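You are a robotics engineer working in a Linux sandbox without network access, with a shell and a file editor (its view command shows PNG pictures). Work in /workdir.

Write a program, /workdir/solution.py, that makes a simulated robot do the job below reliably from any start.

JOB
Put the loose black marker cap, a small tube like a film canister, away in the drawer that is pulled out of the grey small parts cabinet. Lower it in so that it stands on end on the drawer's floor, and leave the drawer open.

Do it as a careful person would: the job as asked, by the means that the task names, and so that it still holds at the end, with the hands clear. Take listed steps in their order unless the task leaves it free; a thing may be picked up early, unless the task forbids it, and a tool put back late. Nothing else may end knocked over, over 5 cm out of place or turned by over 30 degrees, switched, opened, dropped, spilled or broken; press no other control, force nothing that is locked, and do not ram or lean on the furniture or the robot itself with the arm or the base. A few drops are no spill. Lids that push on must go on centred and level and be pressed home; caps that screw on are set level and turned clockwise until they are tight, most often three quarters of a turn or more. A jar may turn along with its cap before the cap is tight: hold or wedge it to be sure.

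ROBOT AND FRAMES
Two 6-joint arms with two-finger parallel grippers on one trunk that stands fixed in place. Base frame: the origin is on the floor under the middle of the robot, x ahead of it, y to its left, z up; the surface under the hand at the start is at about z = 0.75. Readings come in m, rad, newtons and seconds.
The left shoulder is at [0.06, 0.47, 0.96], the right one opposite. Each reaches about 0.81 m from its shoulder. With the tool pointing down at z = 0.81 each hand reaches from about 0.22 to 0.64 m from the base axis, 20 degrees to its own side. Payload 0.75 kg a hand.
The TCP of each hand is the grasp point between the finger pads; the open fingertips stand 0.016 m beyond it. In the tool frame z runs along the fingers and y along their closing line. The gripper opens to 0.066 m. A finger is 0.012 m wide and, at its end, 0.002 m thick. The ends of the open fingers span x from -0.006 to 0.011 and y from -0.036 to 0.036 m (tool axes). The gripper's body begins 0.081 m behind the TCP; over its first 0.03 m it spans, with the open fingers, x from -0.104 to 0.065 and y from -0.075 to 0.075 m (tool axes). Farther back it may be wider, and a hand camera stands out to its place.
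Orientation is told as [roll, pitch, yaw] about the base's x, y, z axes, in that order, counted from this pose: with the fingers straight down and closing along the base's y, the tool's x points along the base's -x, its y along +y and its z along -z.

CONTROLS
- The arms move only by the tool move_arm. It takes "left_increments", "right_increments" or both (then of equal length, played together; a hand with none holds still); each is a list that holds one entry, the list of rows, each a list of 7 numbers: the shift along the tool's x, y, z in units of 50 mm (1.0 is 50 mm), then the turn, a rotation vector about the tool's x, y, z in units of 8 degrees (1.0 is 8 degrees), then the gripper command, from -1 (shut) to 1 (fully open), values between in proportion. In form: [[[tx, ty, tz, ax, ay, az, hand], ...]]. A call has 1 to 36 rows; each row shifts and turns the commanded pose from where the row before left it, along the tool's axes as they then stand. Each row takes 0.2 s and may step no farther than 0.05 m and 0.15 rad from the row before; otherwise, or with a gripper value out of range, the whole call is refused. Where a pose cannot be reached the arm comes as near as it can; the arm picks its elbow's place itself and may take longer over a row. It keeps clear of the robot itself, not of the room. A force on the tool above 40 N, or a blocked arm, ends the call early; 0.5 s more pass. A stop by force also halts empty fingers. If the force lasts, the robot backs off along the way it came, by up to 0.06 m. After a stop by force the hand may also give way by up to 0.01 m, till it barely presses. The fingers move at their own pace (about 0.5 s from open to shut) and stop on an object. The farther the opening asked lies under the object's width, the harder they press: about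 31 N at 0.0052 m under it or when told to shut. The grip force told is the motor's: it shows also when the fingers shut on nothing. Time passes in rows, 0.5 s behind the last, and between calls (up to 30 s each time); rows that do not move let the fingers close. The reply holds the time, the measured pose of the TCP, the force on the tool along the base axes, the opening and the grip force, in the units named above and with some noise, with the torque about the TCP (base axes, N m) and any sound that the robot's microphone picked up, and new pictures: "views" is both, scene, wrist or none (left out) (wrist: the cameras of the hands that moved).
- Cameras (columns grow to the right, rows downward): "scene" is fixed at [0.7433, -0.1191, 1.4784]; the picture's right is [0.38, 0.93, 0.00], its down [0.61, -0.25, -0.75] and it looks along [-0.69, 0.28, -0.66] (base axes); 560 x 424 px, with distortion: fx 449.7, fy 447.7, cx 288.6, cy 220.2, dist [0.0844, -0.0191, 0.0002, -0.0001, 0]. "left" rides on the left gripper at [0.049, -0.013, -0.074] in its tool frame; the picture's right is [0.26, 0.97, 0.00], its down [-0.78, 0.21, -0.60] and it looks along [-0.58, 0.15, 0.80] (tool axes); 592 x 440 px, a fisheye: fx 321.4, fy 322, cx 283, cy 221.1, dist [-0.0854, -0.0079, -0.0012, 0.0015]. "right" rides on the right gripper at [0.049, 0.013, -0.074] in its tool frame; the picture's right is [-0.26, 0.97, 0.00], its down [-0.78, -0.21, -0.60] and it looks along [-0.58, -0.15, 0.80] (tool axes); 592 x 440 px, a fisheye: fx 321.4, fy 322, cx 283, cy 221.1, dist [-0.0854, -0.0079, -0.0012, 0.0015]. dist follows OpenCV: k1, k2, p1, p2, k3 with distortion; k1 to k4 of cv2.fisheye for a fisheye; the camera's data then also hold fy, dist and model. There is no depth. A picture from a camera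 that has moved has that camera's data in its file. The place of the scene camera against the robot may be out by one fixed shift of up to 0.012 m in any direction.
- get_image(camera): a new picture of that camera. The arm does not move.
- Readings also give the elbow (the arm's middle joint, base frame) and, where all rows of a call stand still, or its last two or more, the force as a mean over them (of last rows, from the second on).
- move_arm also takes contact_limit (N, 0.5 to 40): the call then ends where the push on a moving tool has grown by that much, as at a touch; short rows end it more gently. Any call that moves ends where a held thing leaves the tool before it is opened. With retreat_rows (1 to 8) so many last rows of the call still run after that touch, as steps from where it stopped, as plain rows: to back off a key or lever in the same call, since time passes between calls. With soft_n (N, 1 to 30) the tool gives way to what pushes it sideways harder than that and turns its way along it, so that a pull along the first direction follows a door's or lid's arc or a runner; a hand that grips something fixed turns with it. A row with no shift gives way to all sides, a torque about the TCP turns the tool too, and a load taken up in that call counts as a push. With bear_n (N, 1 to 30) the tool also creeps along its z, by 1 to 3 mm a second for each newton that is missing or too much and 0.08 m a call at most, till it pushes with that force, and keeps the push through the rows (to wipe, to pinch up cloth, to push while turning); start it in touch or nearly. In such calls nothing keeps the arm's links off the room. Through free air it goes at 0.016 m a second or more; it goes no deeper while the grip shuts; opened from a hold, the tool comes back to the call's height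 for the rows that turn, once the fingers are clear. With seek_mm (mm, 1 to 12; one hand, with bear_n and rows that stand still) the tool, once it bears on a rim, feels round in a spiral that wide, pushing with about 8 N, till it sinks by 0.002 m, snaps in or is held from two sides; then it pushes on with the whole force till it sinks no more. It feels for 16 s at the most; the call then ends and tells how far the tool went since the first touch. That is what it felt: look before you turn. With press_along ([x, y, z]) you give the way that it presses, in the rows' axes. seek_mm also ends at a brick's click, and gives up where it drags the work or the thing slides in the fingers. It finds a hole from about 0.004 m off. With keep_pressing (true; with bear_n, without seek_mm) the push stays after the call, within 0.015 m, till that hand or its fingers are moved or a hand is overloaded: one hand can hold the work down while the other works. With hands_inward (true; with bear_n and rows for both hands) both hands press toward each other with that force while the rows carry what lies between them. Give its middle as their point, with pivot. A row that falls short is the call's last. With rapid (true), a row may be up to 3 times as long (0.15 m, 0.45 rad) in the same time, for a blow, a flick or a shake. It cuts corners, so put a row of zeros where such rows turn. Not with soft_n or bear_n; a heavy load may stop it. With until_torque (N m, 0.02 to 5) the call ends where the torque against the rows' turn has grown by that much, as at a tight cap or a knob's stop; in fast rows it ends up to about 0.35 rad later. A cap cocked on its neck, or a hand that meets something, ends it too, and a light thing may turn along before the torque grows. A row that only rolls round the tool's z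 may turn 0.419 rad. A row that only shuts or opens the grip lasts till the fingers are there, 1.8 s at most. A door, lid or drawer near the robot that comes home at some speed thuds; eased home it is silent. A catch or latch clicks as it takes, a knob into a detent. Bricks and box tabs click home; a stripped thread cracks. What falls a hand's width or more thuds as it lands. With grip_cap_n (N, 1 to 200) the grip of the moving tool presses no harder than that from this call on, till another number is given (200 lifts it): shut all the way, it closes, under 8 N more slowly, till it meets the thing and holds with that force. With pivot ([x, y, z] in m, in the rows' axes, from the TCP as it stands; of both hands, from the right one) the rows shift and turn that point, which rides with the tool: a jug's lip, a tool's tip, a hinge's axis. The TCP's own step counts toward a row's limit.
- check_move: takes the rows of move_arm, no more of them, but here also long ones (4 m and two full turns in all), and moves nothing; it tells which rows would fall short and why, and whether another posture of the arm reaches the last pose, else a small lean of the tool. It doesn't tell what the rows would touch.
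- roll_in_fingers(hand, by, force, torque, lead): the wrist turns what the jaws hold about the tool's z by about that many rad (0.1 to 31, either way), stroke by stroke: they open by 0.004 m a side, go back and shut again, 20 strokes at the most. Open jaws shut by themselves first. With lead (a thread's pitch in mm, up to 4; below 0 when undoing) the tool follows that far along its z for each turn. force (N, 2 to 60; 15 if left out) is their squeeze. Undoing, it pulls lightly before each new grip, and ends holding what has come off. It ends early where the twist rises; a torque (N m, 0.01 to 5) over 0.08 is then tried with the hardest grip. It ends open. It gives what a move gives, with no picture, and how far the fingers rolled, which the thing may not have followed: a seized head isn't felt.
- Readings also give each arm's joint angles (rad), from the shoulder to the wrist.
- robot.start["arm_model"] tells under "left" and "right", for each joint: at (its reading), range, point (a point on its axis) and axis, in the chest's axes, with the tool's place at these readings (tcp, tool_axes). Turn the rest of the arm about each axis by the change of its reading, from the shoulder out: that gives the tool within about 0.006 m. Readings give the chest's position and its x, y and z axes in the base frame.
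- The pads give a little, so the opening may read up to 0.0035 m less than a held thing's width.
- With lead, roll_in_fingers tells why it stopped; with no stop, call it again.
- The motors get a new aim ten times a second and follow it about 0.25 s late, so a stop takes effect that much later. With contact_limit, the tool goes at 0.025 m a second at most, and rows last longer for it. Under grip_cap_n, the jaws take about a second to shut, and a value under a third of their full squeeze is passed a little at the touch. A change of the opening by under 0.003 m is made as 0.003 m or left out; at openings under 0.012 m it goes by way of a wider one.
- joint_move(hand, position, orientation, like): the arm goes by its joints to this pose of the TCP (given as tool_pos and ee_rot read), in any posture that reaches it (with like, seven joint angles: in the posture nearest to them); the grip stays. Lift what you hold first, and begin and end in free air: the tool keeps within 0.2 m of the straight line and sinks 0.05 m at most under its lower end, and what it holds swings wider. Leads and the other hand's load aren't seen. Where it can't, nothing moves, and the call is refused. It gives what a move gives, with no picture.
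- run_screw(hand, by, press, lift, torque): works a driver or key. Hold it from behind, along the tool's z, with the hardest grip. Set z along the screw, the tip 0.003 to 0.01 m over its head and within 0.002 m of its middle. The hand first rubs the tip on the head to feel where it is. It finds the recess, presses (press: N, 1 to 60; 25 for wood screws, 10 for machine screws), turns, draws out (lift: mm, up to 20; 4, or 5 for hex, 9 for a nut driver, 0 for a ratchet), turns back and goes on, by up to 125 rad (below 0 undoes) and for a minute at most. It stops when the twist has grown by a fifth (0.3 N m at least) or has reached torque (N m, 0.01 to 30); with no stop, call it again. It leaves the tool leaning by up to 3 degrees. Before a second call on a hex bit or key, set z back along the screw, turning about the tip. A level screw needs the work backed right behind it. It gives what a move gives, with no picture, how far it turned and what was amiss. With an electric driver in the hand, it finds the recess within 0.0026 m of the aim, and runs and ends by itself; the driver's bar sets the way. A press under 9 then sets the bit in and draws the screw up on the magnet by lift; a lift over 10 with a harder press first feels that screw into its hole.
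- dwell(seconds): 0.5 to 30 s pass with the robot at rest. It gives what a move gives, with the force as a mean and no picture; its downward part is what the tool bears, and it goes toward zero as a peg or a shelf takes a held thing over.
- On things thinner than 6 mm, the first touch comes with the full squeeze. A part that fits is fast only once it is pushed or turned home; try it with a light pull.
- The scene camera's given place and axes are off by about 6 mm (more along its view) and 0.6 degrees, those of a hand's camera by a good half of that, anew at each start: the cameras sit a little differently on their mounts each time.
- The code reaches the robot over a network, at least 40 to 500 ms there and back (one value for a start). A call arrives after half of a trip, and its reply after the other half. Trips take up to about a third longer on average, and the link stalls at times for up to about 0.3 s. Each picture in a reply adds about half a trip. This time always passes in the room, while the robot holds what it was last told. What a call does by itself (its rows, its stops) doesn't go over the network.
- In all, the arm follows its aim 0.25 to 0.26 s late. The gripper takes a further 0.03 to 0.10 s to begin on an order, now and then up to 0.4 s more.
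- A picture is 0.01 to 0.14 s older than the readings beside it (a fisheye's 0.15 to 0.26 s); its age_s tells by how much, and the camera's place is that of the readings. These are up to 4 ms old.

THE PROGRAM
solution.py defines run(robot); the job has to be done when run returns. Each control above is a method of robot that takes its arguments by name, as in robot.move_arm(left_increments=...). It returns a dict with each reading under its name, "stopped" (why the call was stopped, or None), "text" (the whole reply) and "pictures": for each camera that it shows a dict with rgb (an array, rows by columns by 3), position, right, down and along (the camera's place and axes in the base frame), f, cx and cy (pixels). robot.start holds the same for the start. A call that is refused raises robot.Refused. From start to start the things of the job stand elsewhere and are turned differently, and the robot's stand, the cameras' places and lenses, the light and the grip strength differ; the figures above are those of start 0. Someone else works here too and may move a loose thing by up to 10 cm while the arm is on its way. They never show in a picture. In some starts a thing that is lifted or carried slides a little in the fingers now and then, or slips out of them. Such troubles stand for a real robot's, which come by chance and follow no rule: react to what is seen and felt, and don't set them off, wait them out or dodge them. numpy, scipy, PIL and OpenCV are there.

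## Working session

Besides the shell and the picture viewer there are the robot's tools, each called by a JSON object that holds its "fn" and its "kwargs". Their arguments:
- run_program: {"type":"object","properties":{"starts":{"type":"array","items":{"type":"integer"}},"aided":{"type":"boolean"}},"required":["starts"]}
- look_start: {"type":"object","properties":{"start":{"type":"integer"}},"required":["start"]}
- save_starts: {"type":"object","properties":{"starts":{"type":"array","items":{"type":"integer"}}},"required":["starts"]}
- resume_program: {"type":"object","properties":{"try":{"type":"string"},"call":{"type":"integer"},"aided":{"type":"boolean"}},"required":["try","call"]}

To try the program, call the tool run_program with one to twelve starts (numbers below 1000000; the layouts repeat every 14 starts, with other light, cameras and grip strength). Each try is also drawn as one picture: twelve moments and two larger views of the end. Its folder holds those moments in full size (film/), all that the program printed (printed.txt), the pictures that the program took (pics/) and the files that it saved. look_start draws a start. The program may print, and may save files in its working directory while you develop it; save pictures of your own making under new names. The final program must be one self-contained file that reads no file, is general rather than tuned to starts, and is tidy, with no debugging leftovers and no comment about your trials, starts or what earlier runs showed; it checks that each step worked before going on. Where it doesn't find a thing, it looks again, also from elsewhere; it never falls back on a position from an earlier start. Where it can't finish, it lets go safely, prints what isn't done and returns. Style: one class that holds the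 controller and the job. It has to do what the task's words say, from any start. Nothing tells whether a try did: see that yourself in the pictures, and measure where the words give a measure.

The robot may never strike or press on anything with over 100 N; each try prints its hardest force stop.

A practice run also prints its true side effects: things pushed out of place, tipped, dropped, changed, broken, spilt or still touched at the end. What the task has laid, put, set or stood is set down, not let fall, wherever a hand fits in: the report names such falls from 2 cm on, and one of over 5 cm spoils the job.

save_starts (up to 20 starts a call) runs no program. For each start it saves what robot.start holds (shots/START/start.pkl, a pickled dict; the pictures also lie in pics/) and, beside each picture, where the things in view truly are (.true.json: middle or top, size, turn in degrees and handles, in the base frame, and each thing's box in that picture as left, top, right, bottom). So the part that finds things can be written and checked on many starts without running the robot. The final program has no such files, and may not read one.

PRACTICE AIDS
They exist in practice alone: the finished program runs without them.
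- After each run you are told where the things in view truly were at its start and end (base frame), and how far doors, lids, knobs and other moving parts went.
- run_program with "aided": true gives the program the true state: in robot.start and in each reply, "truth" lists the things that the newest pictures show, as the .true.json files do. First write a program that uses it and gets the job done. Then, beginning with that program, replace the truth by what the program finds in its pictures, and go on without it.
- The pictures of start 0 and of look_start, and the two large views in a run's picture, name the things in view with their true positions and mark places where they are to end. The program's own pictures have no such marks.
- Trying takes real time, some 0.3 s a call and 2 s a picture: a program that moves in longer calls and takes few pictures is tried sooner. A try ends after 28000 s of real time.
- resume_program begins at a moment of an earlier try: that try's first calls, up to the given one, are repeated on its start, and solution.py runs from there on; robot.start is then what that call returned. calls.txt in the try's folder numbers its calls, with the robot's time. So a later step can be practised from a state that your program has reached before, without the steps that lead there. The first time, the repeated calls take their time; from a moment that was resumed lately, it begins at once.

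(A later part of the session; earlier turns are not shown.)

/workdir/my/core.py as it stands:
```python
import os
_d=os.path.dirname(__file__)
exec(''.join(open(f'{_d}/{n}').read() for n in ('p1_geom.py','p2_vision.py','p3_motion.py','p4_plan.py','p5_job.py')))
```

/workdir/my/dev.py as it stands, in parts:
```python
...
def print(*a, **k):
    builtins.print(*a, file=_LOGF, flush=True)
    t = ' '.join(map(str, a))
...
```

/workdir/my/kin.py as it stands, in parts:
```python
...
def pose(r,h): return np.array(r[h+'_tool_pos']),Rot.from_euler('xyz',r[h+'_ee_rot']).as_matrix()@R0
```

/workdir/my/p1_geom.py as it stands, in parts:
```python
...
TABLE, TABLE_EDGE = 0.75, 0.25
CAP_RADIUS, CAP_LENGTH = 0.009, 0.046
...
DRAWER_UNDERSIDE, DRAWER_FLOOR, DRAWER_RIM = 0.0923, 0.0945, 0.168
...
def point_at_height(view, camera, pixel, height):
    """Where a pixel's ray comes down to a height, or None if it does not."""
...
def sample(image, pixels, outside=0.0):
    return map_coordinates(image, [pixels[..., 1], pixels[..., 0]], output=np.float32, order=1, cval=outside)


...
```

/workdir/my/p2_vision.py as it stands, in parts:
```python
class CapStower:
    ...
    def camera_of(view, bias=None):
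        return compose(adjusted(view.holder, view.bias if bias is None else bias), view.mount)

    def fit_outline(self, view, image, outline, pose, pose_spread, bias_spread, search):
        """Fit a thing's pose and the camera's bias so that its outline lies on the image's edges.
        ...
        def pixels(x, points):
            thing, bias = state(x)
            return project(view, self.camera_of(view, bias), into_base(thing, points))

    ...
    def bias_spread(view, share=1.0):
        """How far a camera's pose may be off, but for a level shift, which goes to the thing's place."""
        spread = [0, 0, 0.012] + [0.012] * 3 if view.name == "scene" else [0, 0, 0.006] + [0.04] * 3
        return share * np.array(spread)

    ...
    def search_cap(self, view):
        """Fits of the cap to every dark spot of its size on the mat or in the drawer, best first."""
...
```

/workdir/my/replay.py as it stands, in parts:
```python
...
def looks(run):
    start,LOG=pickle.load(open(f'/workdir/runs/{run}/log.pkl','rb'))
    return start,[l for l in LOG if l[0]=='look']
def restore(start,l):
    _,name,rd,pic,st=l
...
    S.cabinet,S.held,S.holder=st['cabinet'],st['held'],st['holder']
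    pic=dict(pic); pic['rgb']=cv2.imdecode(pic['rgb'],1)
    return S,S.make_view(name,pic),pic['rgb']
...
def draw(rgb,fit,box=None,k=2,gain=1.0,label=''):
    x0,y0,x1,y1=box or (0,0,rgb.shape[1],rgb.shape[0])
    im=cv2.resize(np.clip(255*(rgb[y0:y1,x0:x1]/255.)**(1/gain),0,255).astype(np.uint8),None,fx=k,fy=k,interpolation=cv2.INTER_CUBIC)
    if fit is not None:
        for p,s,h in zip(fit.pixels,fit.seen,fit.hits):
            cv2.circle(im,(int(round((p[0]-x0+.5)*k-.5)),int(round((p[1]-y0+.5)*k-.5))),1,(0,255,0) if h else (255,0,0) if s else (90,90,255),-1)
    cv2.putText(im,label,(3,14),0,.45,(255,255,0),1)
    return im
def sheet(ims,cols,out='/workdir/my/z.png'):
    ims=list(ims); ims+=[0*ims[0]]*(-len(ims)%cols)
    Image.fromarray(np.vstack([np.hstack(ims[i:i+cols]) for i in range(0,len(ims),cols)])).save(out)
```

```bash
cd /workdir; cat my/p5_job.py my/dev.py my/build.py my/ed.py my/summ.sh my/track.py my/replay.py
```

```text
    # ---------------------------------------------------------------- the job

    def park(self, hand):
        """Raise a hand to its own side, out of the other's way."""
        place = np.array([0.3, 0.85 * self.arms[hand].points[SHOULDER][1], TABLE + 0.36])
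        if np.linalg.norm(self.true_pose(hand)[0] - place) > 0.05:
            self.travel(hand, (place, FINGERS_DOWN))
        if hand != self.holder and self.arms[hand].opening < FULL_OPENING:
            self.set_fingers(hand, FULL_OPENING)

    def take_turn(self, hand):
        """Give one arm the room to work in."""
        self.park(HANDS[1 - HANDS.index(hand)])

    def views_around(self):
        """Yield pictures: first from where the cameras are, then from lookouts over the table."""
        yield [self.look(name) for name in ("scene",) + HANDS]
        for x, y, lean in ((0.28, 0.1, 0), (0.36, 0.15, 15), (0.22, 0.1, -15), (0.28, 0.3, 0), (0.3, 0.0, 15)):
            for hand, side in zip(HANDS, (1, -1)):
                for yaw in (0, -0.6 * side):
                    pose = np.array([x, side * y, TABLE + 0.31]), hand_rotation(yaw, np.radians(lean))
                    if self.posture(hand, pose) is not None:
                        self.take_turn(hand)
                        self.travel(hand, pose)
                        yield [self.look(hand), self.look("scene")]
                        break

    def find_cabinet(self):
        for views in self.views_around():
            fits = [(self.search_cabinet(view), view) for view in views]
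            fits = [(fit, view) for fit, view in fits if fit is not None and fit.quality > 0.68 and fit.met > 85]
            if fits:
                self.cabinet, view = max(fits, key=lambda pair: pair[0].met * pair[0].quality)
                self.learn_bias(view, self.cabinet)
                return
        raise RuntimeError("the open drawer was not found")

    def survey_drawer(self, hand):
        """Measure the drawer from close by with a hand's own camera."""
        self.take_turn(hand)
        for distance, offset in ((0.15, 0), (0.2, 0.03), (0.22, -0.03)):
            middle = into_base(self.cabinet.pose, [-DRAWER_OUT / 2 - 0.02, offset, DRAWER_RIM])
            pose = self.plan_look(hand, middle, distance)
            if pose is None:
                continue
            self.travel(hand, pose)
            view = self.look(hand)
            if self.track_cabinet(view, 0.02, 1.0):
                self.surveyor = hand
                return
            fit = self.search_cabinet(view)
            if fit is not None and fit.quality > 0.75:
                self.cabinet = fit
        raise RuntimeError(f"the {hand} camera did not make out the drawer")

    def track_cabinet(self, view, spread, bias_share):
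        """Bring the cabinet's place and the hand's bias up to date from a view, if it bears them out."""
        fit = self.fit_cabinet(view, self.cabinet.pose, self.cabinet.side, [spread, spread, 0, 0, 0, 0.02],
                               bias_share, 36)
        if fit is None or fit.quality < 0.7 or fit.strain > 6:
            return False
        self.cabinet = fit
        self.learn_bias(view, fit)
        return True

    def find_cap(self):
        """Look for the cap all over the table, but not where a close look has just shown nothing."""
        for views in self.views_around():
            fits = [fit for view in views for fit in self.search_cap(view) if fit.score > 0.78
                    and all(np.linalg.norm(fit.pose[0] - spot) > 0.02 for spot in self.empty_spots)]
            if fits:
                return max(fits, key=lambda fit: fit.score + 0.001 * np.ptp(fit.pixels, axis=0).max())
        self.empty_spots.clear()
        raise RuntimeError("the cap was not found")

    def inspect_cap(self, hand, point):
        """Look down on the cap from close by, following it if it is a way off; None if it is not in sight."""
        self.take_turn(hand)
        cap = None
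        for _ in range(3):
            pose = self.plan_look(hand, point, 0.14)
            if pose is None:
                break
            self.travel(hand, pose)
            if self.arms[hand].opening < FULL_OPENING:
                self.set_fingers(hand, FULL_OPENING)
            view = self.look(hand)
            cap = next((fit for fit in self.search_cap(view) if fit.score > 0.7), None)
            if cap is None:
                break
            if np.linalg.norm(cap.pose[0] - point) < 0.05:
                self.learn_bias(view, cap)
                break
            point = cap.pose[0]
        if cap is None:
            self.empty_spots.append(point)
        return cap

    def nearest_hand(self, point):
        return min(HANDS, key=lambda hand: np.linalg.norm(point - self.arms[hand].points[SHOULDER]))

    def is_stowed(self, cap):
        """Whether the cap stands in the drawer, and was set down there rather than dropped."""
        return self.set_in_drawer and cap is not None and cap.standing and self.in_drawer(cap.pose[0])

    def fetch(self):
        """Find the cap and pick it up, unless a close look shows that it is stowed already."""
        cap, self.cap = self.cap or self.find_cap(), None
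        grasp = self.plan_grasp(cap)
        hand = self.nearest_hand(cap.pose[0]) if grasp is None else grasp.hand
        if grasp is not None and grasp.direct and self.surveyor != hand:
            self.survey_drawer(hand)
        cap = self.inspect_cap(hand, cap.pose[0])
        self.done = self.is_stowed(cap)
        if cap is None or self.done:
            return
        grasp = self.plan_grasp(cap)
        if grasp is None:
            raise RuntimeError("no hand can take the cap where it is")
        if grasp.hand != hand:
            self.take_turn(grasp.hand)
            cap = self.inspect_cap(grasp.hand, cap.pose[0]) or cap
        self.pick(cap, grasp)

    def pick(self, cap, grasp):
        """Close in on the cap, looking at each step, then grip it and lift it."""
        hand = grasp.hand
        self.travel(hand, backed_off(compose(cap.pose, grasp.grip), APPROACH))
        if grasp.opening < FULL_OPENING:
            self.set_fingers(hand, grasp.opening)
        for distance in (0.05, 0.025, 0, 0, 0, 0):
            view = self.look(hand)
            fit = self.fit_cap(view, cap.pose, 30)
            if fit is None or np.linalg.norm(fit.pose[0] - cap.pose[0]) > 0.02:
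                self.move(hand, backed_off(compose(cap.pose, grasp.grip), APPROACH))
                raise RuntimeError("the cap is no longer where it was")
            cap = fit
            self.learn_bias(view, fit)
            miss = into_frame(self.true_pose(hand), cap.pose[0]) - grasp.held[0]
            if np.all(np.abs(miss) < (0.0015, 0.002, 0.002)):
                break
            self.settle(hand, backed_off(compose(cap.pose, grasp.grip), distance), 0.003 if distance else 0.0015)
        self.set_in_drawer = False
        self.empty_spots.clear()
        self.set_fingers(hand, 0)
        centre, axes = relative(self.true_pose(hand), cap.pose)
        self.holder, self.held = hand, (centre * (1, 0, 1), self.squared(axes[:, 2]))
        self.check_grip(hand)
        self.move(hand, raised(self.true_pose(hand), self.rise_from(cap.pose[0])), 0.04)
        self.check_held(hand)

    @staticmethod
    def squared(axis):
        """The axes of a cap in the tool's frame once the fingers have squared it, from its axis before."""
        if abs(axis[1]) > 0.7:
            return turn(X * np.pi / 2)
        axis = unit(axis * (1, 0, 1))
        return np.stack([np.cross(Y, axis), Y, axis], axis=1)

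    def check_grip(self, hand):
        """Raise an error if a hand that should hold the cap has shut on nothing."""
        if hand == self.holder and self.reading[f"{hand}_grip_width"] < CAP_RADIUS:
            self.holder = self.held = None
            raise RuntimeError("the cap is not in the fingers")

    def check_held(self, hand):
        """Look at how the cap sits in the fingers now, and return the view."""
        view = self.look(hand)
        self.check_grip(hand)
        fit = self.fit_held_cap(view)
        if fit is not None:
            self.held = fit.pose
        return view

    def deliver(self):
        """Set the held cap down, in the drawer if this arm can, and look whether it stays there."""
        hand = self.holder
        plan = self.plan_delivery(hand, self.held)
        if plan is None:
            raise RuntimeError("there is no place to set the cap down")
        if self.in_drawer(plan.spot) and self.surveyor != hand:
            self.survey_drawer(hand)
            return
        self.put_down(hand, plan)
        self.onward.clear()
        self.set_in_drawer = self.in_drawer(plan.spot)
        self.cap = self.inspect_cap(hand, plan.spot + Z * CAP_LENGTH / 2)
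        self.done = self.is_stowed(self.cap)

    def put_down(self, hand, plan):
        """Carry the cap over a planned spot, lower it till it rests there, let go and draw back."""
        in_drawer = self.in_drawer(plan.spot)
        spot_in_cabinet = into_frame(self.cabinet.pose, plan.spot)

        def over_spot(height):
            spot = into_base(self.cabinet.pose, spot_in_cabinet) if in_drawer else plan.spot
            resting = resting_pose(self.held, spot, plan.yaw, plan.standing)
            joints = self.posture(hand, resting, ease=0)
            if joints is None or self.clearance(hand, joints, plan.opening, self.held) < LEAST_CLEARANCE / 2:
                raise RuntimeError("the cap has shifted too far in the fingers to be set down as planned")
            return raised(resting, height)

        self.travel(hand, over_spot(plan.rise))
        view = self.check_held(hand)
        if in_drawer and not self.track_cabinet(view, 0.006, 0.4):
            self.survey_drawer(hand)
            self.travel(hand, over_spot(plan.rise))
        self.settle(hand, over_spot(plan.rise), 0.003)
        for height in (0.04, 0.007) if in_drawer else (0.007,):
            self.settle(hand, over_spot(height), 0.003, 0.04)
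            self.check_held(hand)
        if np.linalg.norm(turn_vector(relative(self.true_pose(hand), over_spot(0))[1])) > 0.06:
            self.settle(hand, over_spot(0.007), 0.003, 0.04)
        self.touch_down(hand)
        self.set_fingers(hand, plan.opening)
        self.holder = self.held = None
        self.move(hand, raised(self.true_pose(hand), max(plan.rise, 0.05)), 0.04)

    def touch_down(self, hand):
        """Lower the hand in short steps till the cap's footing holds it up.

        Only the shoulder turns, so that nothing drags the cap, and the drawer with it, sideways.
        """
        arm = self.arms[hand]
        joints = self.read_joints(hand)
        tool, points, axes = self.forward(hand, joints)
        lever = -np.cross(axes[SHOULDER], tool[0] - points[SHOULDER])[2]
        down = np.eye(6)[SHOULDER] * np.sign(lever)
        heights = [tool[0][2]]
        for step in range(1, 15):
            self.send(hand, [joints + arm.sag + down * (arm.drag + step * 0.0025 / abs(lever))])
            self.check_grip(hand)
            heights.append(self.read_pose(hand)[0][2])
            sinking = heights[0] - heights[-1] > 0.002
            if (sinking and step > 2 and heights[-3] - heights[-1] < 0.0008) or (not sinking and step == 5):
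                return
        raise RuntimeError("the cap did not come to rest")

    def back_off(self):
        """After a step has failed, bring low hands up into free air, opening those that are empty."""
        for hand in HANDS:
            pose = self.true_pose(hand)
            if hand != self.holder and self.arms[hand].opening == 0:
                self.set_fingers(hand, 2 * CAP_RADIUS + RELEASE_GAP)
            rise = TABLE + (DRAWER_RIM + 0.05 if self.in_drawer(pose[0]) else 0.08) - pose[0][2]
            if rise > 0.01:
                self.move(hand, raised(pose, rise), 0.04)

    def next_step(self):
        if self.cabinet is None:
            self.find_cabinet()
        elif self.surveyor is None:
            self.survey_drawer(self.nearest_hand(self.cabinet.pose[0]))
        elif self.holder is None:
            self.fetch()
        else:
            self.deliver()

    def let_go(self):
        """Set a cap that is still held down on the mat."""
        plan = self.holder and self.plan_onto_mat(self.holder, self.held)
        if plan:
            self.put_down(self.holder, plan)

    def attempt(self, step, *arguments):
        """Run a step; if it fails, say why and return False."""
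        try:
            step(*arguments)
        except (RuntimeError, self.robot.Refused) as error:
            print(f"A step failed: {error}")
            return False
        return True

    def run(self):
        for _ in range(24):
            if not self.attempt(self.next_step):
                self.attempt(self.back_off)
            if self.done:
                break
        self.attempt(self.let_go)
        for hand in HANDS:
            self.attempt(self.park, hand)
        print("The cap stands in the open drawer." if self.done else "Not done: the cap does not stand in the drawer.")


def run(robot):
    CapStower(robot).run()


# ---- dev hooks
import pickle, time, functools, traceback, zlib
np.set_printoptions(precision=4, suppress=True, linewidth=200)
LOG = []
import builtins
_LOGF = open('log.txt', 'w')
def print(*a, **k):
    builtins.print(*a, file=_LOGF, flush=True)
    t = ' '.join(map(str, a))
    if t.startswith(('A step', 'Not done', 'The cap', 'Traceback', '!')): builtins.print(t[-500:])
def _truth(self):
    for t in self.reading.get('truth', []) or []:
        if t['name'] == 'marker cap': return f" TRUE {t['centre']} tilt {t['tilt']}"
    return ''
def _f(v, k=1e3): return '[' + ' '.join(f'{x*k:.1f}' for x in v) + ']'
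def _wrap(name, after=None, before=False):
    f = getattr(CapStower, name)
    def g(self, *a, **k):
        if before: print(f"{self.reading['time']:.0f} > {name}", *[x for x in a if isinstance(x, str)])
        t = time.process_time(); r = f(self, *a, **k)
        if after:
            s = after(self, r, *a, **k)
            if s: print(f"{self.reading['time']:.0f}   {name}: {s} ({time.process_time()-t:.1f}s)")
        return r
    setattr(CapStower, name, g)
def _fit(r): return 'None' if r is None else f"q{r.quality:.2f} n{r.met} s{r.strain:.1f} at{_f(r.pose[0])} rot{_f(turn_vector(r.pose[1]),57.3)} dz{r.bias[2]*1e3:.1f} tw{_f(r.bias[3:],57.3)}"
def _look(self, v, name):
    rd = {k: x for k, x in self.reading.items() if k not in ('pictures', 'text')}
    pic = dict(self.reading['pictures'][name]); pic['rgb'] = cv2.imencode('.png', pic['rgb'])[1]
    LOG.append(('look', name, rd, pic, dict(bias={k: b.copy() for k, b in self.bias.items()}, mount=dict(self.mounts), cabinet=self.cabinet, held=self.held, holder=self.holder)))
    return f"#{sum(l[0]=='look' for l in LOG)-1} {name}" + (f" w{self.reading[name+'_grip_width']}" if name in HANDS else '') + _truth(self)
_wrap('look', _look)
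_follow = CapStower.follow
def follow(self, hand, joints_at, seconds, pressing=False):
    arm = self.arms[hand]; sag, drag, q0 = arm.sag.copy(), arm.drag.copy(), self.read_joints(hand)
    _follow(self, hand, joints_at, seconds)
    q, g = self.read_joints(hand), joints_at(1.0)
    LOG.append(('move', hand, q0, joints_at(.97), g, q, sag, drag, seconds, pressing))
    print(f"{self.reading['time']:.0f}     {'press' if pressing else 'move'} {hand} at{_f(self.true_pose(hand)[0])} err{_f(self.forward(hand,q)[0][0]-self.forward(hand,g)[0][0])} q{_f(q,1)} F{self.reading[hand+'_ft_force']} w{self.reading[hand+'_grip_width']}" + (' SOUND ' + str([l for l in self.reading['text'].split(chr(10)) if 'hear' in l or 'sound' in l]) if 'hear' in self.reading['text'] or 'sound' in self.reading['text'] else ''))
CapStower.follow = follow
_wrap('search_cabinet', lambda s, r, v: v.name + ' ' + _fit(r))
_wrap('track_cabinet', lambda s, r, *a: f"{r} " + _fit(s.cabinet))
_wrap('search_cap', lambda s, r, v: v.name + ' ' + (f"{'S' if r[0].standing else 'L'} " + _fit(r[0]) + ' others ' + ' '.join(f"{'S' if k.standing else 'L'}{k.score:.2f}" for k in r[1:4]) if r else 'none'))
_wrap('fit_cap', lambda s, r, v, p, search: _fit(r) + ('' if r is None else ' miss' + _f(into_frame(adjusted(s.read_pose(v.name), r.bias), r.pose[0]) - PAD)) if search > 10 else '')
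_wrap('fit_held_cap', lambda s, r, v: 'None' if r is None else f"q{r.quality:.2f} n{r.met} s{r.strain:.1f} c{_f(r.pose[0])} axis{_f(r.pose[1][:,2],57.3)} world{_f(compose(s.true_pose(v.name), r.pose)[0])} {_f(compose(s.true_pose(v.name), r.pose)[1][:,2],57.3)}")
_wrap('plan_grasp', lambda s, r, c: 'None' if r is None else f"{r.hand} e{r.effort:.2f} direct {r.direct} toolz{_f(compose(c.pose, r.grip)[1][:,2],1e2)} x{_f(compose(c.pose, r.grip)[1][:,0],1e2)}")
_wrap('plan_onto_mat', lambda s, r, h, held: 'None' if r is None else f"e{r.effort:.2f} {r.spot} yaw {np.degrees(r.yaw):.0f} standing {r.standing}")
_wrap('put_down', lambda s, r, h, p: f"e{p.effort:.2f} {p.spot} yaw {np.degrees(p.yaw):.0f} standing {p.standing}", True)
_td = CapStower.touch_down
def touch_down(self, hand):
    p0 = self.true_pose(hand)[0]; tr = []; send = self.send
    def s2(*a, **k): send(*a, **k); tr.append(self.true_pose(hand)[0] - p0)
    self.send = s2
    try: _td(self, hand)
    finally:
        del self.send
        w = compose(self.true_pose(hand), self.held) if self.held else (np.zeros(3),)
        print(f"{self.reading['time']:.0f}   touch_down: dz{_f([t[2] for t in tr])} xy{_f(tr[-1][:2])} cap z {w[0][2]*1e3:.1f} F{self.reading[hand+'_ft_force']}" + _truth(self))
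CapStower.touch_down = touch_down
_wrap('set_fingers', lambda s, r, h, o: f"{h} {o:.3f} -> {s.reading[h+'_grip_width']} {s.reading[h+'_finger_force']}N at{_f(s.true_pose(h)[0])}" + _truth(s))
for n in ('pick', 'survey_drawer', 'inspect_cap', 'find_cap', 'back_off'): _wrap(n, None, True)
def run(robot):
    S = CapStower(robot)
    try:
        if 'scenario' in globals(): scenario(S)
        S.run()
    except Exception: print(traceback.format_exc())
    finally:
        pickle.dump(({k: v for k, v in robot.start.items() if k != 'pictures'}, LOG), open('log.pkl', 'wb'))
import sys
parts=['p1_geom','p2_vision','p3_motion','p4_plan','p5_job']+sys.argv[1:]
open('/workdir/solution.py','w').write(''.join(open(f'/workdir/my/{p}.py').read() for p in parts))
def sub(part, old, new, count=1):
    p=f'/workdir/my/{part}.py'; s=open(p).read()
    assert s.count(old)>=1, ('missing', old)
    assert count!=1 or s.count(old)==1, ('many', old)
    open(p,'w').write(s.replace(old,new))
def between(part, a, b, new):
    p=f'/workdir/my/{part}.py'; s=open(p).read()
    i=s.index(a); j=s.index(b,i+1) if b else len(s)
    open(p,'w').write(s[:i]+new+s[j:])
#!/bin/bash
# key lines of logs
for d in runs/$1; do echo "== $d"; grep -E "${2:-A step|fit_held|touch_down|track_cabinet: False|SOUND|Not done}" $d/log.txt | sed -E 's/ world.*//; s/ rot\[[^]]*\]//; s/ \([0-9.]+s\)$//' | cut -c1-${3:-130}; done
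import sys,re,glob
# compact story of each run: cap sightings, held z, troubles
for d in sorted(p for a in sys.argv[1:] for p in glob.glob('/workdir/runs/'+a)):
    o=[]
    for l in open(d+'/log.txt'):
        if m:=re.search(r'search_cap: (\w+) ([SL]) q\S+ n\d+ s\S+ at\[(\S+) (\S+) (\S+)\]',l): o.append(f'{m[1][0]}{m[2]}({float(m[3]):.0f},{float(m[4]):.0f})')
        elif m:=re.search(r'fit_held_cap: (None|q(\S+) n\d+ s\S+ c\[(\S+) \S+ (\S+)\] axis\[(\S+))',l): o.append('h-' if m[1]=='None' else f'h{float(m[4]):.0f}/{float(m[5]):.0f}')
        elif 'A step' in l or 'Not done' in l: o.append('!!'+l[14:50].strip()+'!!')
        elif '> pick' in l: o.append('P')
        elif 'touch_down' in l: o.append('TD')
        elif 'fit_cap: None' in l: o.append('lost')
        elif 'track_cabinet: False' in l: o.append('notrack')
    print(d.split('/')[-1][4:],' '.join(o))
import sys,pickle,time; sys.path.insert(0,'/workdir/my')
from core import *
from PIL import Image
np.set_printoptions(precision=1,suppress=True,linewidth=200)
def looks(run):
    start,LOG=pickle.load(open(f'/workdir/runs/{run}/log.pkl','rb'))
    return start,[l for l in LOG if l[0]=='look']
def restore(start,l):
    _,name,rd,pic,st=l
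    S=CapStower(SimpleNamespace(start=start)); S.reading=rd; S.bias={k:b.copy() for k,b in st['bias'].items()}; S.mounts=dict(st['mount'])
    S.cabinet,S.held,S.holder=st['cabinet'],st['held'],st['holder']
    pic=dict(pic); pic['rgb']=cv2.imdecode(pic['rgb'],1)
    return S,S.make_view(name,pic),pic['rgb']
def true_cap(l):
    for t in l[2].get('truth',[]) or []:
        if t['name']=='marker cap': return t
def draw(rgb,fit,box=None,k=2,gain=1.0,label=''):
    x0,y0,x1,y1=box or (0,0,rgb.shape[1],rgb.shape[0])
    im=cv2.resize(np.clip(255*(rgb[y0:y1,x0:x1]/255.)**(1/gain),0,255).astype(np.uint8),None,fx=k,fy=k,interpolation=cv2.INTER_CUBIC)
    if fit is not None:
        for p,s,h in zip(fit.pixels,fit.seen,fit.hits):
            cv2.circle(im,(int(round((p[0]-x0+.5)*k-.5)),int(round((p[1]-y0+.5)*k-.5))),1,(0,255,0) if h else (255,0,0) if s else (90,90,255),-1)
    cv2.putText(im,label,(3,14),0,.45,(255,255,0),1)
    return im
def sheet(ims,cols,out='/workdir/my/z.png'):
    ims=list(ims); ims+=[0*ims[0]]*(-len(ims)%cols)
    Image.fromarray(np.vstack([np.hstack(ims[i:i+cols]) for i in range(0,len(ims),cols)])).save(out)
```

```bash
cd /workdir; python3 my/track.py '009*'; my/summ.sh '009*' 'touch_down' 170; cat runs/009_start26/printed.txt | head -20
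```

```text
start25 sS(510,-116) rS(503,-116) P h11/-10 h16/-11 h18/-11 TD rS(298,-3) lS(293,0) P h12/-6 h13/-4 h12/-4 h13/-5 TD lS(468,122)
start26 sS(431,-108) rS(436,-113) rS(432,-103) P h12/-1 h12/-1 h11/-1 TD rS(298,-64) lS(300,-70) P h11/-10 h12/-11 h11/-11 h12/-11 TD lL(689,-461) sL(515,-409) lL(688,-466) lS(400,119) sS(394,126) sS(394,126) lS(393,127) sS(394,126) sS(394,126) lS(399,113) sS(394,126) sS(394,126) sS(394,126) sS(394,126) lS(408,125) sS(394,126) lS(395,125)
start27 sS(384,-108) rS(390,-94) rS(390,-111) P h11/-1 h11/-1 h11/-1 TD rS(267,-63) lS(268,-65) P h12/-10 h13/-11 h13/-11 h13/-11 TD lS(366,118)
start28 sS(383,-59) rS(394,-62) lS(372,-58) P h14/-15 h16/-15 h17/-16 h15/-15 TD lS(345,179)
start29 sS(464,-63) rL(487,-52) rS(470,-55) P h13/-15 h14/-16 h14/-16 TD rS(296,-5) lS(298,-11) P h11/-5 h10/-4 h11/-5 h10/-4 TD lS(435,174)
start30 sS(364,-38) rS(377,19) lS(372,-43) lS(371,-42) P h14/-16 h15/-16 h16/-17 h14/-16 TD lS(343,194)
start31 sS(417,-204) lL(428,-216) rS(441,-222) rS(423,-200) P h11/0 h13/-2 h13/-2 TD rS(269,-126) lS(276,-122) P h16/-20 h16/-20 notrack h16/-19 h16/-20 TD lS(395,39)
start32 sS(546,-67) rS(559,-63) P h19/-30 h20/-30 h19/-30 TD rS(322,2) lS(323,-5) P h11/-10 h12/-11 h12/-12 h11/-10 TD lS(531,172)
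start33 sS(363,-227) rS(371,-235) P h12/-11 h12/-12 h13/-12 h12/-12 TD rS(348,-13)
start34 sS(342,-156) lS(353,-158) rS(336,-140) rS(341,-162) P h18/-21 h18/-22 h18/-22 h18/-22 TD rS(315,71)
== runs/009_start25
69   touch_down: dz[-1.7 -3.0 -6.8 -7.1 -7.0] xy[-0.2 -1.7] cap z 773.2 F[-2.5, -5.8, 8.0]
130   touch_down: dz[-3.1 -5.0 -4.9 -5.0] xy[0.5 0.1] cap z 868.8 F[-8.8, 7.8, 5.1]
== runs/009_start26
73   touch_down: dz[-0.6 -5.4 -6.7 -9.8 -9.8 -9.9] xy[-1.4 -3.6] cap z 771.4 F[-8.0, -11.9, 9.9]
145   touch_down: dz[-0.4 -5.3 -5.6 -6.4 -6.4 -6.4] xy[-0.2 0.4] cap z 868.2 F[-7.6, 7.0, 8.6]
== runs/009_start27
67   touch_down: dz[-0.1 -3.4 -5.5 -8.8 -10.1 -10.9 -11.0 -11.1] xy[-1.4 -2.8] cap z 771.9 F[-4.1, -7.7, 12.6]
130   touch_down: dz[-1.3 -3.4 -6.0 -6.0 -6.0] xy[0.1 0.3] cap z 867.1 F[-9.8, 10.9, 9.3]
== runs/009_start28
76   touch_down: dz[-0.5 -3.5 -6.4 -7.3 -7.3 -7.3] xy[-0.1 0.8] cap z 869.7 F[-3.2, 6.5, 11.3]
== runs/009_start29
81   touch_down: dz[-0.3 -3.1 -5.0 -7.2 -10.3 -10.6 -10.6] xy[-1.8 -2.6] cap z 770.9 F[-1.2, -2.6, 11.3]
157   touch_down: dz[-2.5 -4.4 -7.8 -7.9 -8.0] xy[-0.2 1.6] cap z 868.7 F[1.1, -0.1, 8.0]
== runs/009_start30
68   touch_down: dz[-3.2 -4.6 -8.3 -8.5 -9.1 -9.0] xy[0.3 1.0] cap z 869.2 F[-7.1, 6.2, 11.1]
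== runs/009_start31
70   touch_down: dz[-1.4 -4.0 -6.7 -8.9 -11.5 -11.6 -11.6] xy[-2.0 -3.5] cap z 769.6 F[-6.0, -10.3, 13.5]
146   touch_down: dz[-2.6 -3.4 -3.9 -3.8] xy[0.1 -0.2] cap z 870.8 F[-13.2, 13.9, 4.5]
== runs/009_start32
65   touch_down: dz[-1.0 -2.6 -6.1 -7.9 -10.7 -12.2 -13.0 -13.0 -13.1] xy[-1.1 -2.5] cap z 769.9 F[-3.7, -10.3, 8.9]
132   touch_down: dz[-2.1 -2.6 -4.8 -5.6 -5.6] xy[0.4 0.2] cap z 869.1 F[-5.7, 3.0, 6.1]
== runs/009_start33
82   touch_down: dz[-0.8 -3.0 -3.4 -8.3 -8.5 -8.6] xy[-0.1 -0.8] cap z 866.9 F[-4.0, -5.9, 6.8]
== runs/009_start34
94   touch_down: dz[-0.5 -2.3 -8.0 -8.0 -8.3] xy[-0.4 -0.9] cap z 867.3 F[-0.1, 0.2, 7.8]
The cap stands in the open drawer.
```

```bash
cd /workdir; grep -v ' move ' runs/009_start26/log.txt | cut -c1-190
```

```text
0   look: #0 scene (0.1s)
0   look: #1 left w0.0659 (0.5s)
0   look: #2 right w0.0659 (0.5s)
0   search_cabinet: scene q0.82 n97 s0.9 at[466.4 120.7 750.0] rot[0.0 0.0 -0.1] dz-0.1 tw[0.5 -0.2 0.1] (0.4s)
0   search_cabinet: left q0.91 n158 s2.6 at[466.4 114.7 750.0] rot[0.0 0.0 -4.4] dz0.9 tw[-3.0 -3.8 -0.2] (0.5s)
0   search_cabinet: right None (0.5s)
0 > survey_drawer left
14   look: #3 left w0.0659 (0.1s)
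14   track_cabinet: True q0.99 n181 s0.6 at[468.7 119.5 750.0] rot[0.0 0.0 -4.4] dz-1.9 tw[-4.9 0.5 -0.2] (0.1s)
14 > find_cap
14   look: #4 scene (0.0s)
14   look: #5 left w0.0659 (0.1s)
14   look: #6 right w0.0659 (0.1s)
14   search_cap: scene S q1.00 n60 s1.1 at[431.4 -108.0 773.0] rot[0.0 0.0 0.0] dz1.8 tw[-0.1 -0.0 0.0] others L0.56 L0.56 L0.52 (1.5s)
14   search_cap: left none (0.3s)
14   search_cap: right S q1.00 n64 s2.4 at[436.1 -113.0 773.0] rot[0.0 0.0 0.0] dz0.9 tw[-1.3 1.9 0.2] others L0.94 L0.94 (0.4s)
14   plan_grasp: right e0.04 direct False toolz[0.0 0.0 -100.0] x[-91.2 -41.1 0.0] (1.4s)
14 > inspect_cap right
32   look: #7 right w0.0659 (0.1s)
32   search_cap: right S q1.00 n56 s3.0 at[431.9 -103.2 773.0] rot[0.0 0.0 0.0] dz2.8 tw[-2.4 1.8 -0.0] others  (0.4s)
32   plan_grasp: right e0.05 direct False toolz[0.0 0.0 -100.0] x[-90.9 -41.6 0.0] (1.4s)
32 > pick
37   look: #8 right w0.0659 (0.1s)
37   fit_cap: q0.98 n55 s1.1 at[432.8 -103.3 773.0] rot[0.0 0.0 0.0] dz4.1 tw[-1.4 2.1 -0.0] miss[-0.1 -0.4 89.9] (0.0s)
40   look: #9 right w0.0659 (0.1s)
40   fit_cap: q1.00 n58 s0.5 at[432.3 -103.3 773.0] rot[0.0 0.0 0.0] dz4.0 tw[-1.3 2.1 -0.0] miss[-0.5 -0.2 49.2] (0.0s)
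42   look: #10 right w0.0659 (0.1s)
42   fit_cap: q1.00 n58 s0.5 at[432.1 -103.4 773.0] rot[0.0 0.0 0.0] dz3.2 tw[-1.3 2.3 -0.0] miss[1.1 -0.1 23.6] (0.0s)
45   look: #11 right w0.0659 (0.1s)
45   fit_cap: q0.98 n59 s0.5 at[431.5 -103.2 773.0] rot[0.0 0.0 0.0] dz2.6 tw[-1.3 2.6 -0.0] miss[1.0 0.6 -1.0] (0.0s)
49   set_fingers: right 0.000 -> 0.0167 29.9N at[435.5 -101.8 783.0] (0.0s)
51   look: #12 right w0.0167 (0.1s)
51   fit_held_cap: q0.87 n39 s1.1 c[2.8 -0.4 11.7] axis[-1.1 -0.0 -57.3] world[430.5 -105.4 788.1] [1.8 1.2 57.3] (0.0s)
51   plan_onto_mat: e1.47 [ 0.3  -0.06  0.75] yaw 20 standing True (7.0s)
51 > put_down right
61   look: #13 right w0.0167 (0.1s)
61   fit_held_cap: q0.91 n41 s0.1 c[3.0 -0.4 11.6] axis[-1.0 -0.0 -57.3] world[299.8 -61.1 795.8] [0.1 0.1 57.3] (0.0s)
67   look: #14 right w0.0167 (0.1s)
67   fit_held_cap: q0.93 n42 s0.2 c[3.3 -0.4 11.2] axis[-0.7 -0.2 -57.3] world[299.3 -59.0 781.3] [-0.2 -0.5 57.3] (0.0s)
73   touch_down: dz[-0.6 -5.4 -6.7 -9.8 -9.8 -9.9] xy[-1.4 -3.6] cap z 771.4 F[-8.0, -11.9, 9.9]
76   set_fingers: right 0.038 -> 0.0381 0.0N at[300.5 -61.2 780.4] (0.0s)
78   put_down: e1.47 [ 0.3  -0.06  0.75] yaw 20 standing True (0.2s)
78 > inspect_cap right
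84   set_fingers: right 0.066 -> 0.0659 0.1N at[289.1 -78.9 912.6] (0.0s)
84   look: #15 right w0.0659 (0.1s)
84   search_cap: right S q0.91 n51 s0.5 at[297.8 -63.7 773.0] rot[0.0 0.0 0.0] dz3.2 tw[-2.1 2.0 -0.0] others  (0.4s)
84   plan_grasp: left e0.84 direct True toolz[7.1 -15.9 -98.5] x[-40.1 90.0 -17.4] (2.5s)
84 > inspect_cap left
102   look: #16 left w0.0659 (0.1s)
102   search_cap: left S q0.98 n59 s0.8 at[300.2 -70.3 773.0] rot[0.0 0.0 0.0] dz-1.0 tw[-4.1 -1.2 -0.3] others  (0.6s)
102   plan_grasp: left e0.94 direct True toolz[7.1 -15.9 -98.5] x[-40.0 90.0 -17.4] (2.2s)
102 > pick
108   look: #17 left w0.0659 (0.1s)
108   fit_cap: q0.93 n54 s0.4 at[301.5 -70.5 773.0] rot[0.0 0.0 0.0] dz-1.7 tw[-4.0 0.5 -0.4] miss[-1.8 1.2 90.2] (0.0s)
111   look: #18 left w0.0659 (0.1s)
111   fit_cap: q0.97 n58 s0.8 at[302.0 -69.9 773.0] rot[0.0 0.0 0.0] dz-3.4 tw[-4.0 0.7 -0.4] miss[-0.6 0.4 48.2] (0.0s)
113   look: #19 left w0.0659 (0.1s)
113   fit_cap: q1.00 n62 s0.6 at[302.2 -69.6 773.0] rot[0.0 0.0 0.0] dz-3.5 tw[-3.9 0.7 -0.4] miss[0.4 0.6 24.2] (0.0s)
115   look: #20 left w0.0659 (0.1s)
115   fit_cap: q0.97 n62 s0.8 at[302.7 -69.7 773.0] rot[0.0 0.0 0.0] dz-4.0 tw[-3.8 0.9 -0.4] miss[0.3 0.0 -0.3] (0.0s)
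120   set_fingers: left 0.000 -> 0.0167 33.4N at[303.5 -71.0 784.1] (0.0s)
122   look: #21 left w0.0167 (0.1s)
122   fit_held_cap: q0.89 n42 s0.5 c[3.2 0.2 10.9] axis[-9.9 0.2 -56.4] world[301.7 -66.1 785.9] [0.7 -1.2 57.3] (0.0s)
122 > put_down left
129   look: #22 left w0.0167 (0.1s)
129   fit_held_cap: q0.96 n49 s0.9 c[2.4 0.5 12.2] axis[-11.2 0.3 -56.2] world[403.4 125.0 959.0] [1.2 0.1 57.3] (0.0s)
129   track_cabinet: True q0.86 n49 s2.8 at[461.8 125.4 750.0] rot[0.0 0.0 -3.3] dz0.6 tw[-3.0 -2.0 0.4] (0.1s)
136   look: #23 left w0.0167 (0.1s)
136   fit_held_cap: q0.78 n40 s0.4 c[2.8 0.4 11.4] axis[-11.0 0.3 -56.2] world[396.0 128.1 910.6] [-0.3 0.3 57.3] (0.2s)
139   look: #24 left w0.0167 (0.1s)
139   fit_held_cap: q0.80 n41 s0.5 c[2.6 0.4 11.9] axis[-10.9 0.3 -56.3] world[396.6 128.9 874.6] [-0.3 0.2 57.3] (0.2s)
145   touch_down: dz[-0.4 -5.3 -5.6 -6.4 -6.4 -6.4] xy[-0.2 0.4] cap z 868.2 F[-7.6, 7.0, 8.6]
148   set_fingers: left 0.038 -> 0.0381 0.0N at[396.9 129.4 878.0] (0.0s)
151   put_down: e0.54 [0.4036 0.1245 0.8445] yaw -5 standing True (0.8s)
151 > inspect_cap left
157   set_fingers: left 0.066 -> 0.0659 0.1N at[389.3 140.4 1009.0] (0.0s)
157   look: #25 left w0.0659 (0.1s)
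157   search_cap: left L q0.77 n23 s2.2 at[689.2 -461.4 759.0] rot[18.7 88.6 -18.7] dz1.4 tw[-3.3 -1.1 0.1] others L0.51 (0.7s)
157 > find_cap
157   look: #26 scene (0.0s)
157   look: #27 left w0.0659 (0.1s)
157   look: #28 right w0.0659 (0.1s)
157   search_cap: scene L q0.79 n30 s1.1 at[514.8 -408.9 759.0] rot[-55.8 76.9 55.8] dz-0.9 tw[-0.0 0.0 -0.0] others L0.57 L0.48 (1.1s)
157   search_cap: left L q0.76 n22 s1.6 at[687.9 -465.6 759.0] rot[-49.0 80.0 49.0] dz1.0 tw[-3.4 -0.5 -0.1] others L0.47 (0.6s)
157   search_cap: right none (0.3s)
165   look: #29 left w0.0659 (0.1s)
165   look: #30 scene (0.0s)
165   search_cap: left S q1.00 n62 s2.6 at[399.9 119.4 867.5] rot[0.0 0.0 0.0] dz-0.1 tw[-3.1 -4.7 0.4] others  (0.7s)
165   search_cap: scene S q1.00 n58 s1.3 at[394.0 125.9 867.5] rot[0.0 0.0 0.0] dz0.4 tw[0.1 -0.0 0.0] others L0.56 L0.54 (0.4s)
179   look: #31 right w0.0659 (0.1s)
179   look: #32 scene (0.1s)
179   search_cap: right none (0.4s)
179   search_cap: scene S q1.00 n58 s1.5 at[393.9 125.7 867.5] rot[0.0 0.0 0.0] dz0.4 tw[0.1 -0.1 0.0] others L0.60 L0.57 L0.48 (0.4s)
192   look: #33 left w0.0659 (0.1s)
192   look: #34 scene (0.0s)
192   search_cap: left S q1.00 n58 s1.9 at[393.2 127.0 867.5] rot[0.0 0.0 0.0] dz1.3 tw[-2.2 -3.8 0.3] others  (0.8s)
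192   search_cap: scene S q1.00 n58 s1.3 at[394.1 126.1 867.5] rot[0.0 0.0 0.0] dz0.6 tw[0.1 -0.0 0.0] others L0.59 L0.58 L0.48 (0.7s)
205   look: #35 right w0.0659 (0.1s)
205   look: #36 scene (0.1s)
205   search_cap: right none (0.4s)
205   search_cap: scene S q1.00 n58 s1.4 at[394.2 125.7 867.5] rot[0.0 0.0 0.0] dz0.5 tw[0.1 -0.1 0.0] others L0.55 (0.9s)
219   look: #37 left w0.0659 (0.1s)
219   look: #38 scene (0.0s)
219   search_cap: left S q0.94 n60 s3.1 at[399.3 113.2 867.5] rot[0.0 0.0 0.0] dz3.0 tw[-4.3 -3.3 -0.3] others L0.72 (1.0s)
219   search_cap: scene S q1.00 n58 s1.3 at[393.7 126.3 867.5] rot[0.0 0.0 0.0] dz0.5 tw[0.1 -0.0 0.0] others L0.56 L0.56 L0.48 (0.7s)
234   look: #39 right w0.0659 (0.1s)
234   look: #40 scene (0.1s)
234   search_cap: right none (0.6s)
234   search_cap: scene S q1.00 n58 s1.5 at[393.9 126.0 867.5] rot[0.0 0.0 0.0] dz0.6 tw[0.1 -0.0 0.0] others L0.54 L0.53 L0.48 (0.6s)
244   look: #41 left w0.0659 (0.1s)
244   look: #42 scene (0.1s)
244   search_cap: left none (0.6s)
244   search_cap: scene S q1.00 n58 s1.4 at[393.8 126.0 867.5] rot[0.0 0.0 0.0] dz0.4 tw[0.1 -0.0 0.0] others L0.56 L0.47 (0.3s)
252   look: #43 right w0.0659 (0.1s)
252   look: #44 scene (0.1s)
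252   search_cap: right none (0.5s)
252   search_cap: scene S q1.00 n58 s1.4 at[394.0 125.9 867.5] rot[0.0 0.0 0.0] dz0.4 tw[0.1 -0.0 0.0] others L0.56 L0.56 L0.48 (0.6s)
263   look: #45 left w0.0659 (0.1s)
263   look: #46 scene (0.1s)
263   search_cap: left S q1.00 n64 s1.4 at[408.2 125.1 867.5] rot[0.0 0.0 0.0] dz-0.4 tw[-3.7 -2.3 0.5] others L0.92 (0.8s)
263   search_cap: scene S q1.00 n58 s1.4 at[393.7 126.3 867.5] rot[0.0 0.0 0.0] dz0.5 tw[0.1 -0.0 0.0] others L0.59 L0.58 (1.0s)
263   plan_grasp: None (0.2s)
263 > inspect_cap left
274   look: #47 left w0.0659 (0.1s)
274   search_cap: left S q0.96 n54 s1.6 at[394.6 125.2 867.5] rot[0.0 0.0 0.0] dz1.2 tw[-4.7 -0.5 0.4] others  (0.8s)
The cap stands in the open drawer.
```

```bash
cd /workdir; cat > my/t_l.py <<'E'
import sys; sys.path.insert(0,'/workdir/my')
from replay import *
run=sys.argv[1]; start,L=looks(run); ims=[]
for k in map(int,sys.argv[2:]):
    S,v,rgb=restore(start,L[k]); f=S.search_cap(v)
    print(k,[(x.standing,round(x.score,2),(x.pose[0]*1e3).round()) for x in f[:3]])
    ims.append(draw(rgb,f[0] if f else None,box=(0,0,560,424),k=1,gain=1.3,label=str(k)))
sheet(ims,min(3,len(ims)))
E
python3 my/t_l.py 009_start26 25 26 47 41
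```

```text
25 [(np.False_, np.float64(0.51), array([ 689., -461.,  759.])), (np.False_, np.float64(0.51), array([ 688., -464.,  759.]))]
26 [(np.False_, np.float64(0.59), array([ 515., -409.,  759.])), (np.False_, np.float64(0.57), array([ 515., -408.,  759.])), (np.False_, np.float64(0.48), array([ 529., -407.,  759.]))]
47 [(np.True_, np.float64(0.93), array([395., 125., 868.]))]
41 []
```

View /workdir/my/z.png

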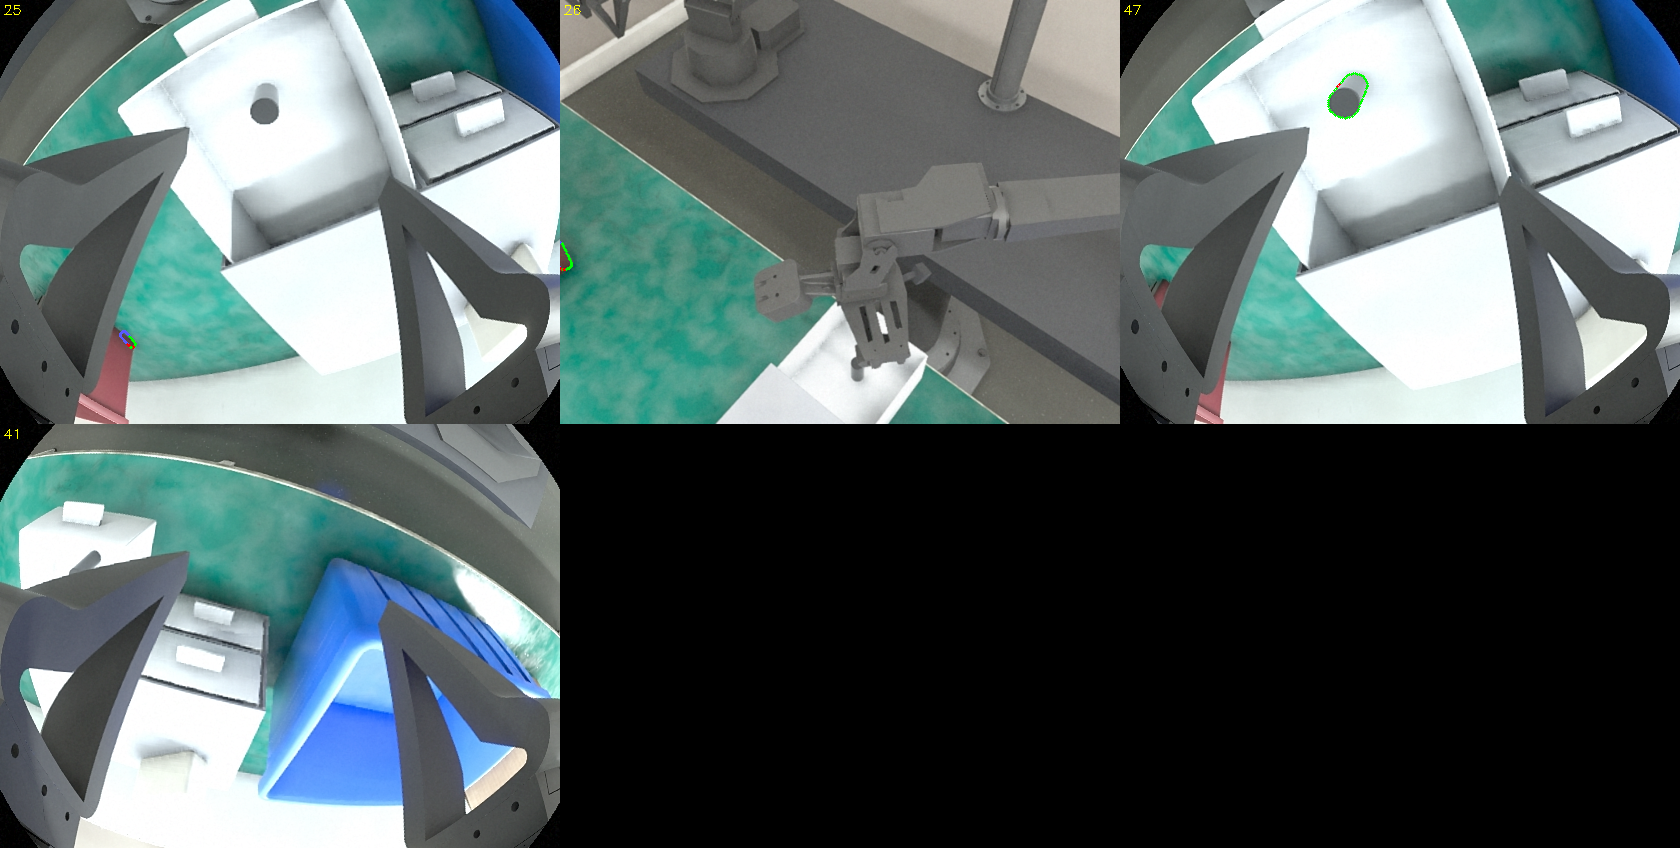

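```bash
cd /workdir; cat > my/t_x.py <<'E'
import sys; sys.path.insert(0,'/workdir/my')
from replay import *
start,L=looks('009_start26')
S,v,rgb=restore(start,L[25])
cam=S.camera_of(v)
p=point_at_height(v,cam,(264,110),TABLE+DRAWER_FLOOR+CAP_LENGTH/2)
fit=S.fit_outline(v,v.lightness,cap_outline,(p,np.eye(3)),[.02,.02,0,0,0,0],S.bias_spread(v,.5),6)
print(fit.quality,fit.met,fit.pose[0]*1e3,fit.strain)
middle=fit.pixels.mean(0)
print(sample(v.lightness, middle + 0.5 * (fit.pixels - middle)).round())
print(v.lightness[78:128:3,248:284:3].round())
print(rgb[78:128:3,264])
sheet([draw(rgb,fit,box=(220,60,320,150),k=6)],1)
E
python3 my/t_x.py
```

```text
0.3392857142857143 19 [401.2 116.9 867.5] 0.7932081520537264
[ 89.  89.  90.  89.  89.  89.  89.  90.  90.  90.  89.  89.  88.  87.  87.  89.  90.  90. 255. 255. 255. 255. 255. 254. 248. 211. 247. 255. 255. 255. 255. 255. 255. 255. 255. 255. 255. 255. 255.
 255.  90.  92.  92.  92.  91.  95. 135. 213.  90.  91.  91.  92.  93.  93.  93. 129.]
[[255. 257. 258. 260. 260. 264. 264. 265. 264. 263. 263. 260.]
 [258. 262. 266. 266. 270. 263. 257. 258. 261. 263. 266. 269.]
 [263. 267. 265. 254. 224. 174. 171. 176. 216. 249. 258. 269.]
 [267. 258. 255. 209. 175. 169. 168. 166. 170. 202. 248. 260.]
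 [260. 249. 242. 196. 175. 169. 167. 169. 173. 186. 246. 264.]
 [262. 253. 234. 189. 175. 166. 166. 168. 174. 189. 244. 266.]
 [262. 253. 216. 184. 172. 163. 163. 168. 173. 187. 241. 271.]
 [266. 257. 200. 147. 100.  91.  91. 108. 145. 184. 232. 270.]
 [265. 246. 126.  87.  86.  86.  89.  88.  92. 148. 228. 266.]
 [269. 181.  84.  89.  88.  87.  88.  89.  89.  98. 205. 263.]
 [257. 112.  87.  89.  89.  88.  90.  90.  90.  90. 170. 260.]
 [254.  93.  89.  90.  90.  91.  90.  90.  89.  91. 152. 258.]
 [254. 124.  91.  90.  91.  90.  90.  89.  90.  90. 165. 256.]
 [255. 179.  90.  94.  92.  90.  88.  92.  92.  92. 228. 255.]
 [255. 254. 176.  93.  94.  95.  93.  93.  94. 195. 255. 255.]
 [255. 255. 255. 210. 127. 119. 121. 136. 227. 256. 254. 255.]
 [255. 255. 255. 255. 254. 255. 256. 254. 255. 255. 255. 255.]]
[[246 255 255]
 [232 248 255]
 [134 147 152]
 [141 155 160]
 [144 156 160]
 [142 154 159]
 [147 159 163]
 [ 69  76  78]
 [ 77  82  84]
 [ 73  80  83]
 [ 77  82  84]
 [ 76  84  85]
 [ 76  83  85]
 [ 78  84  87]
 [ 82  89  91]
 [ 67  78  80]
 [254 255 255]]
```

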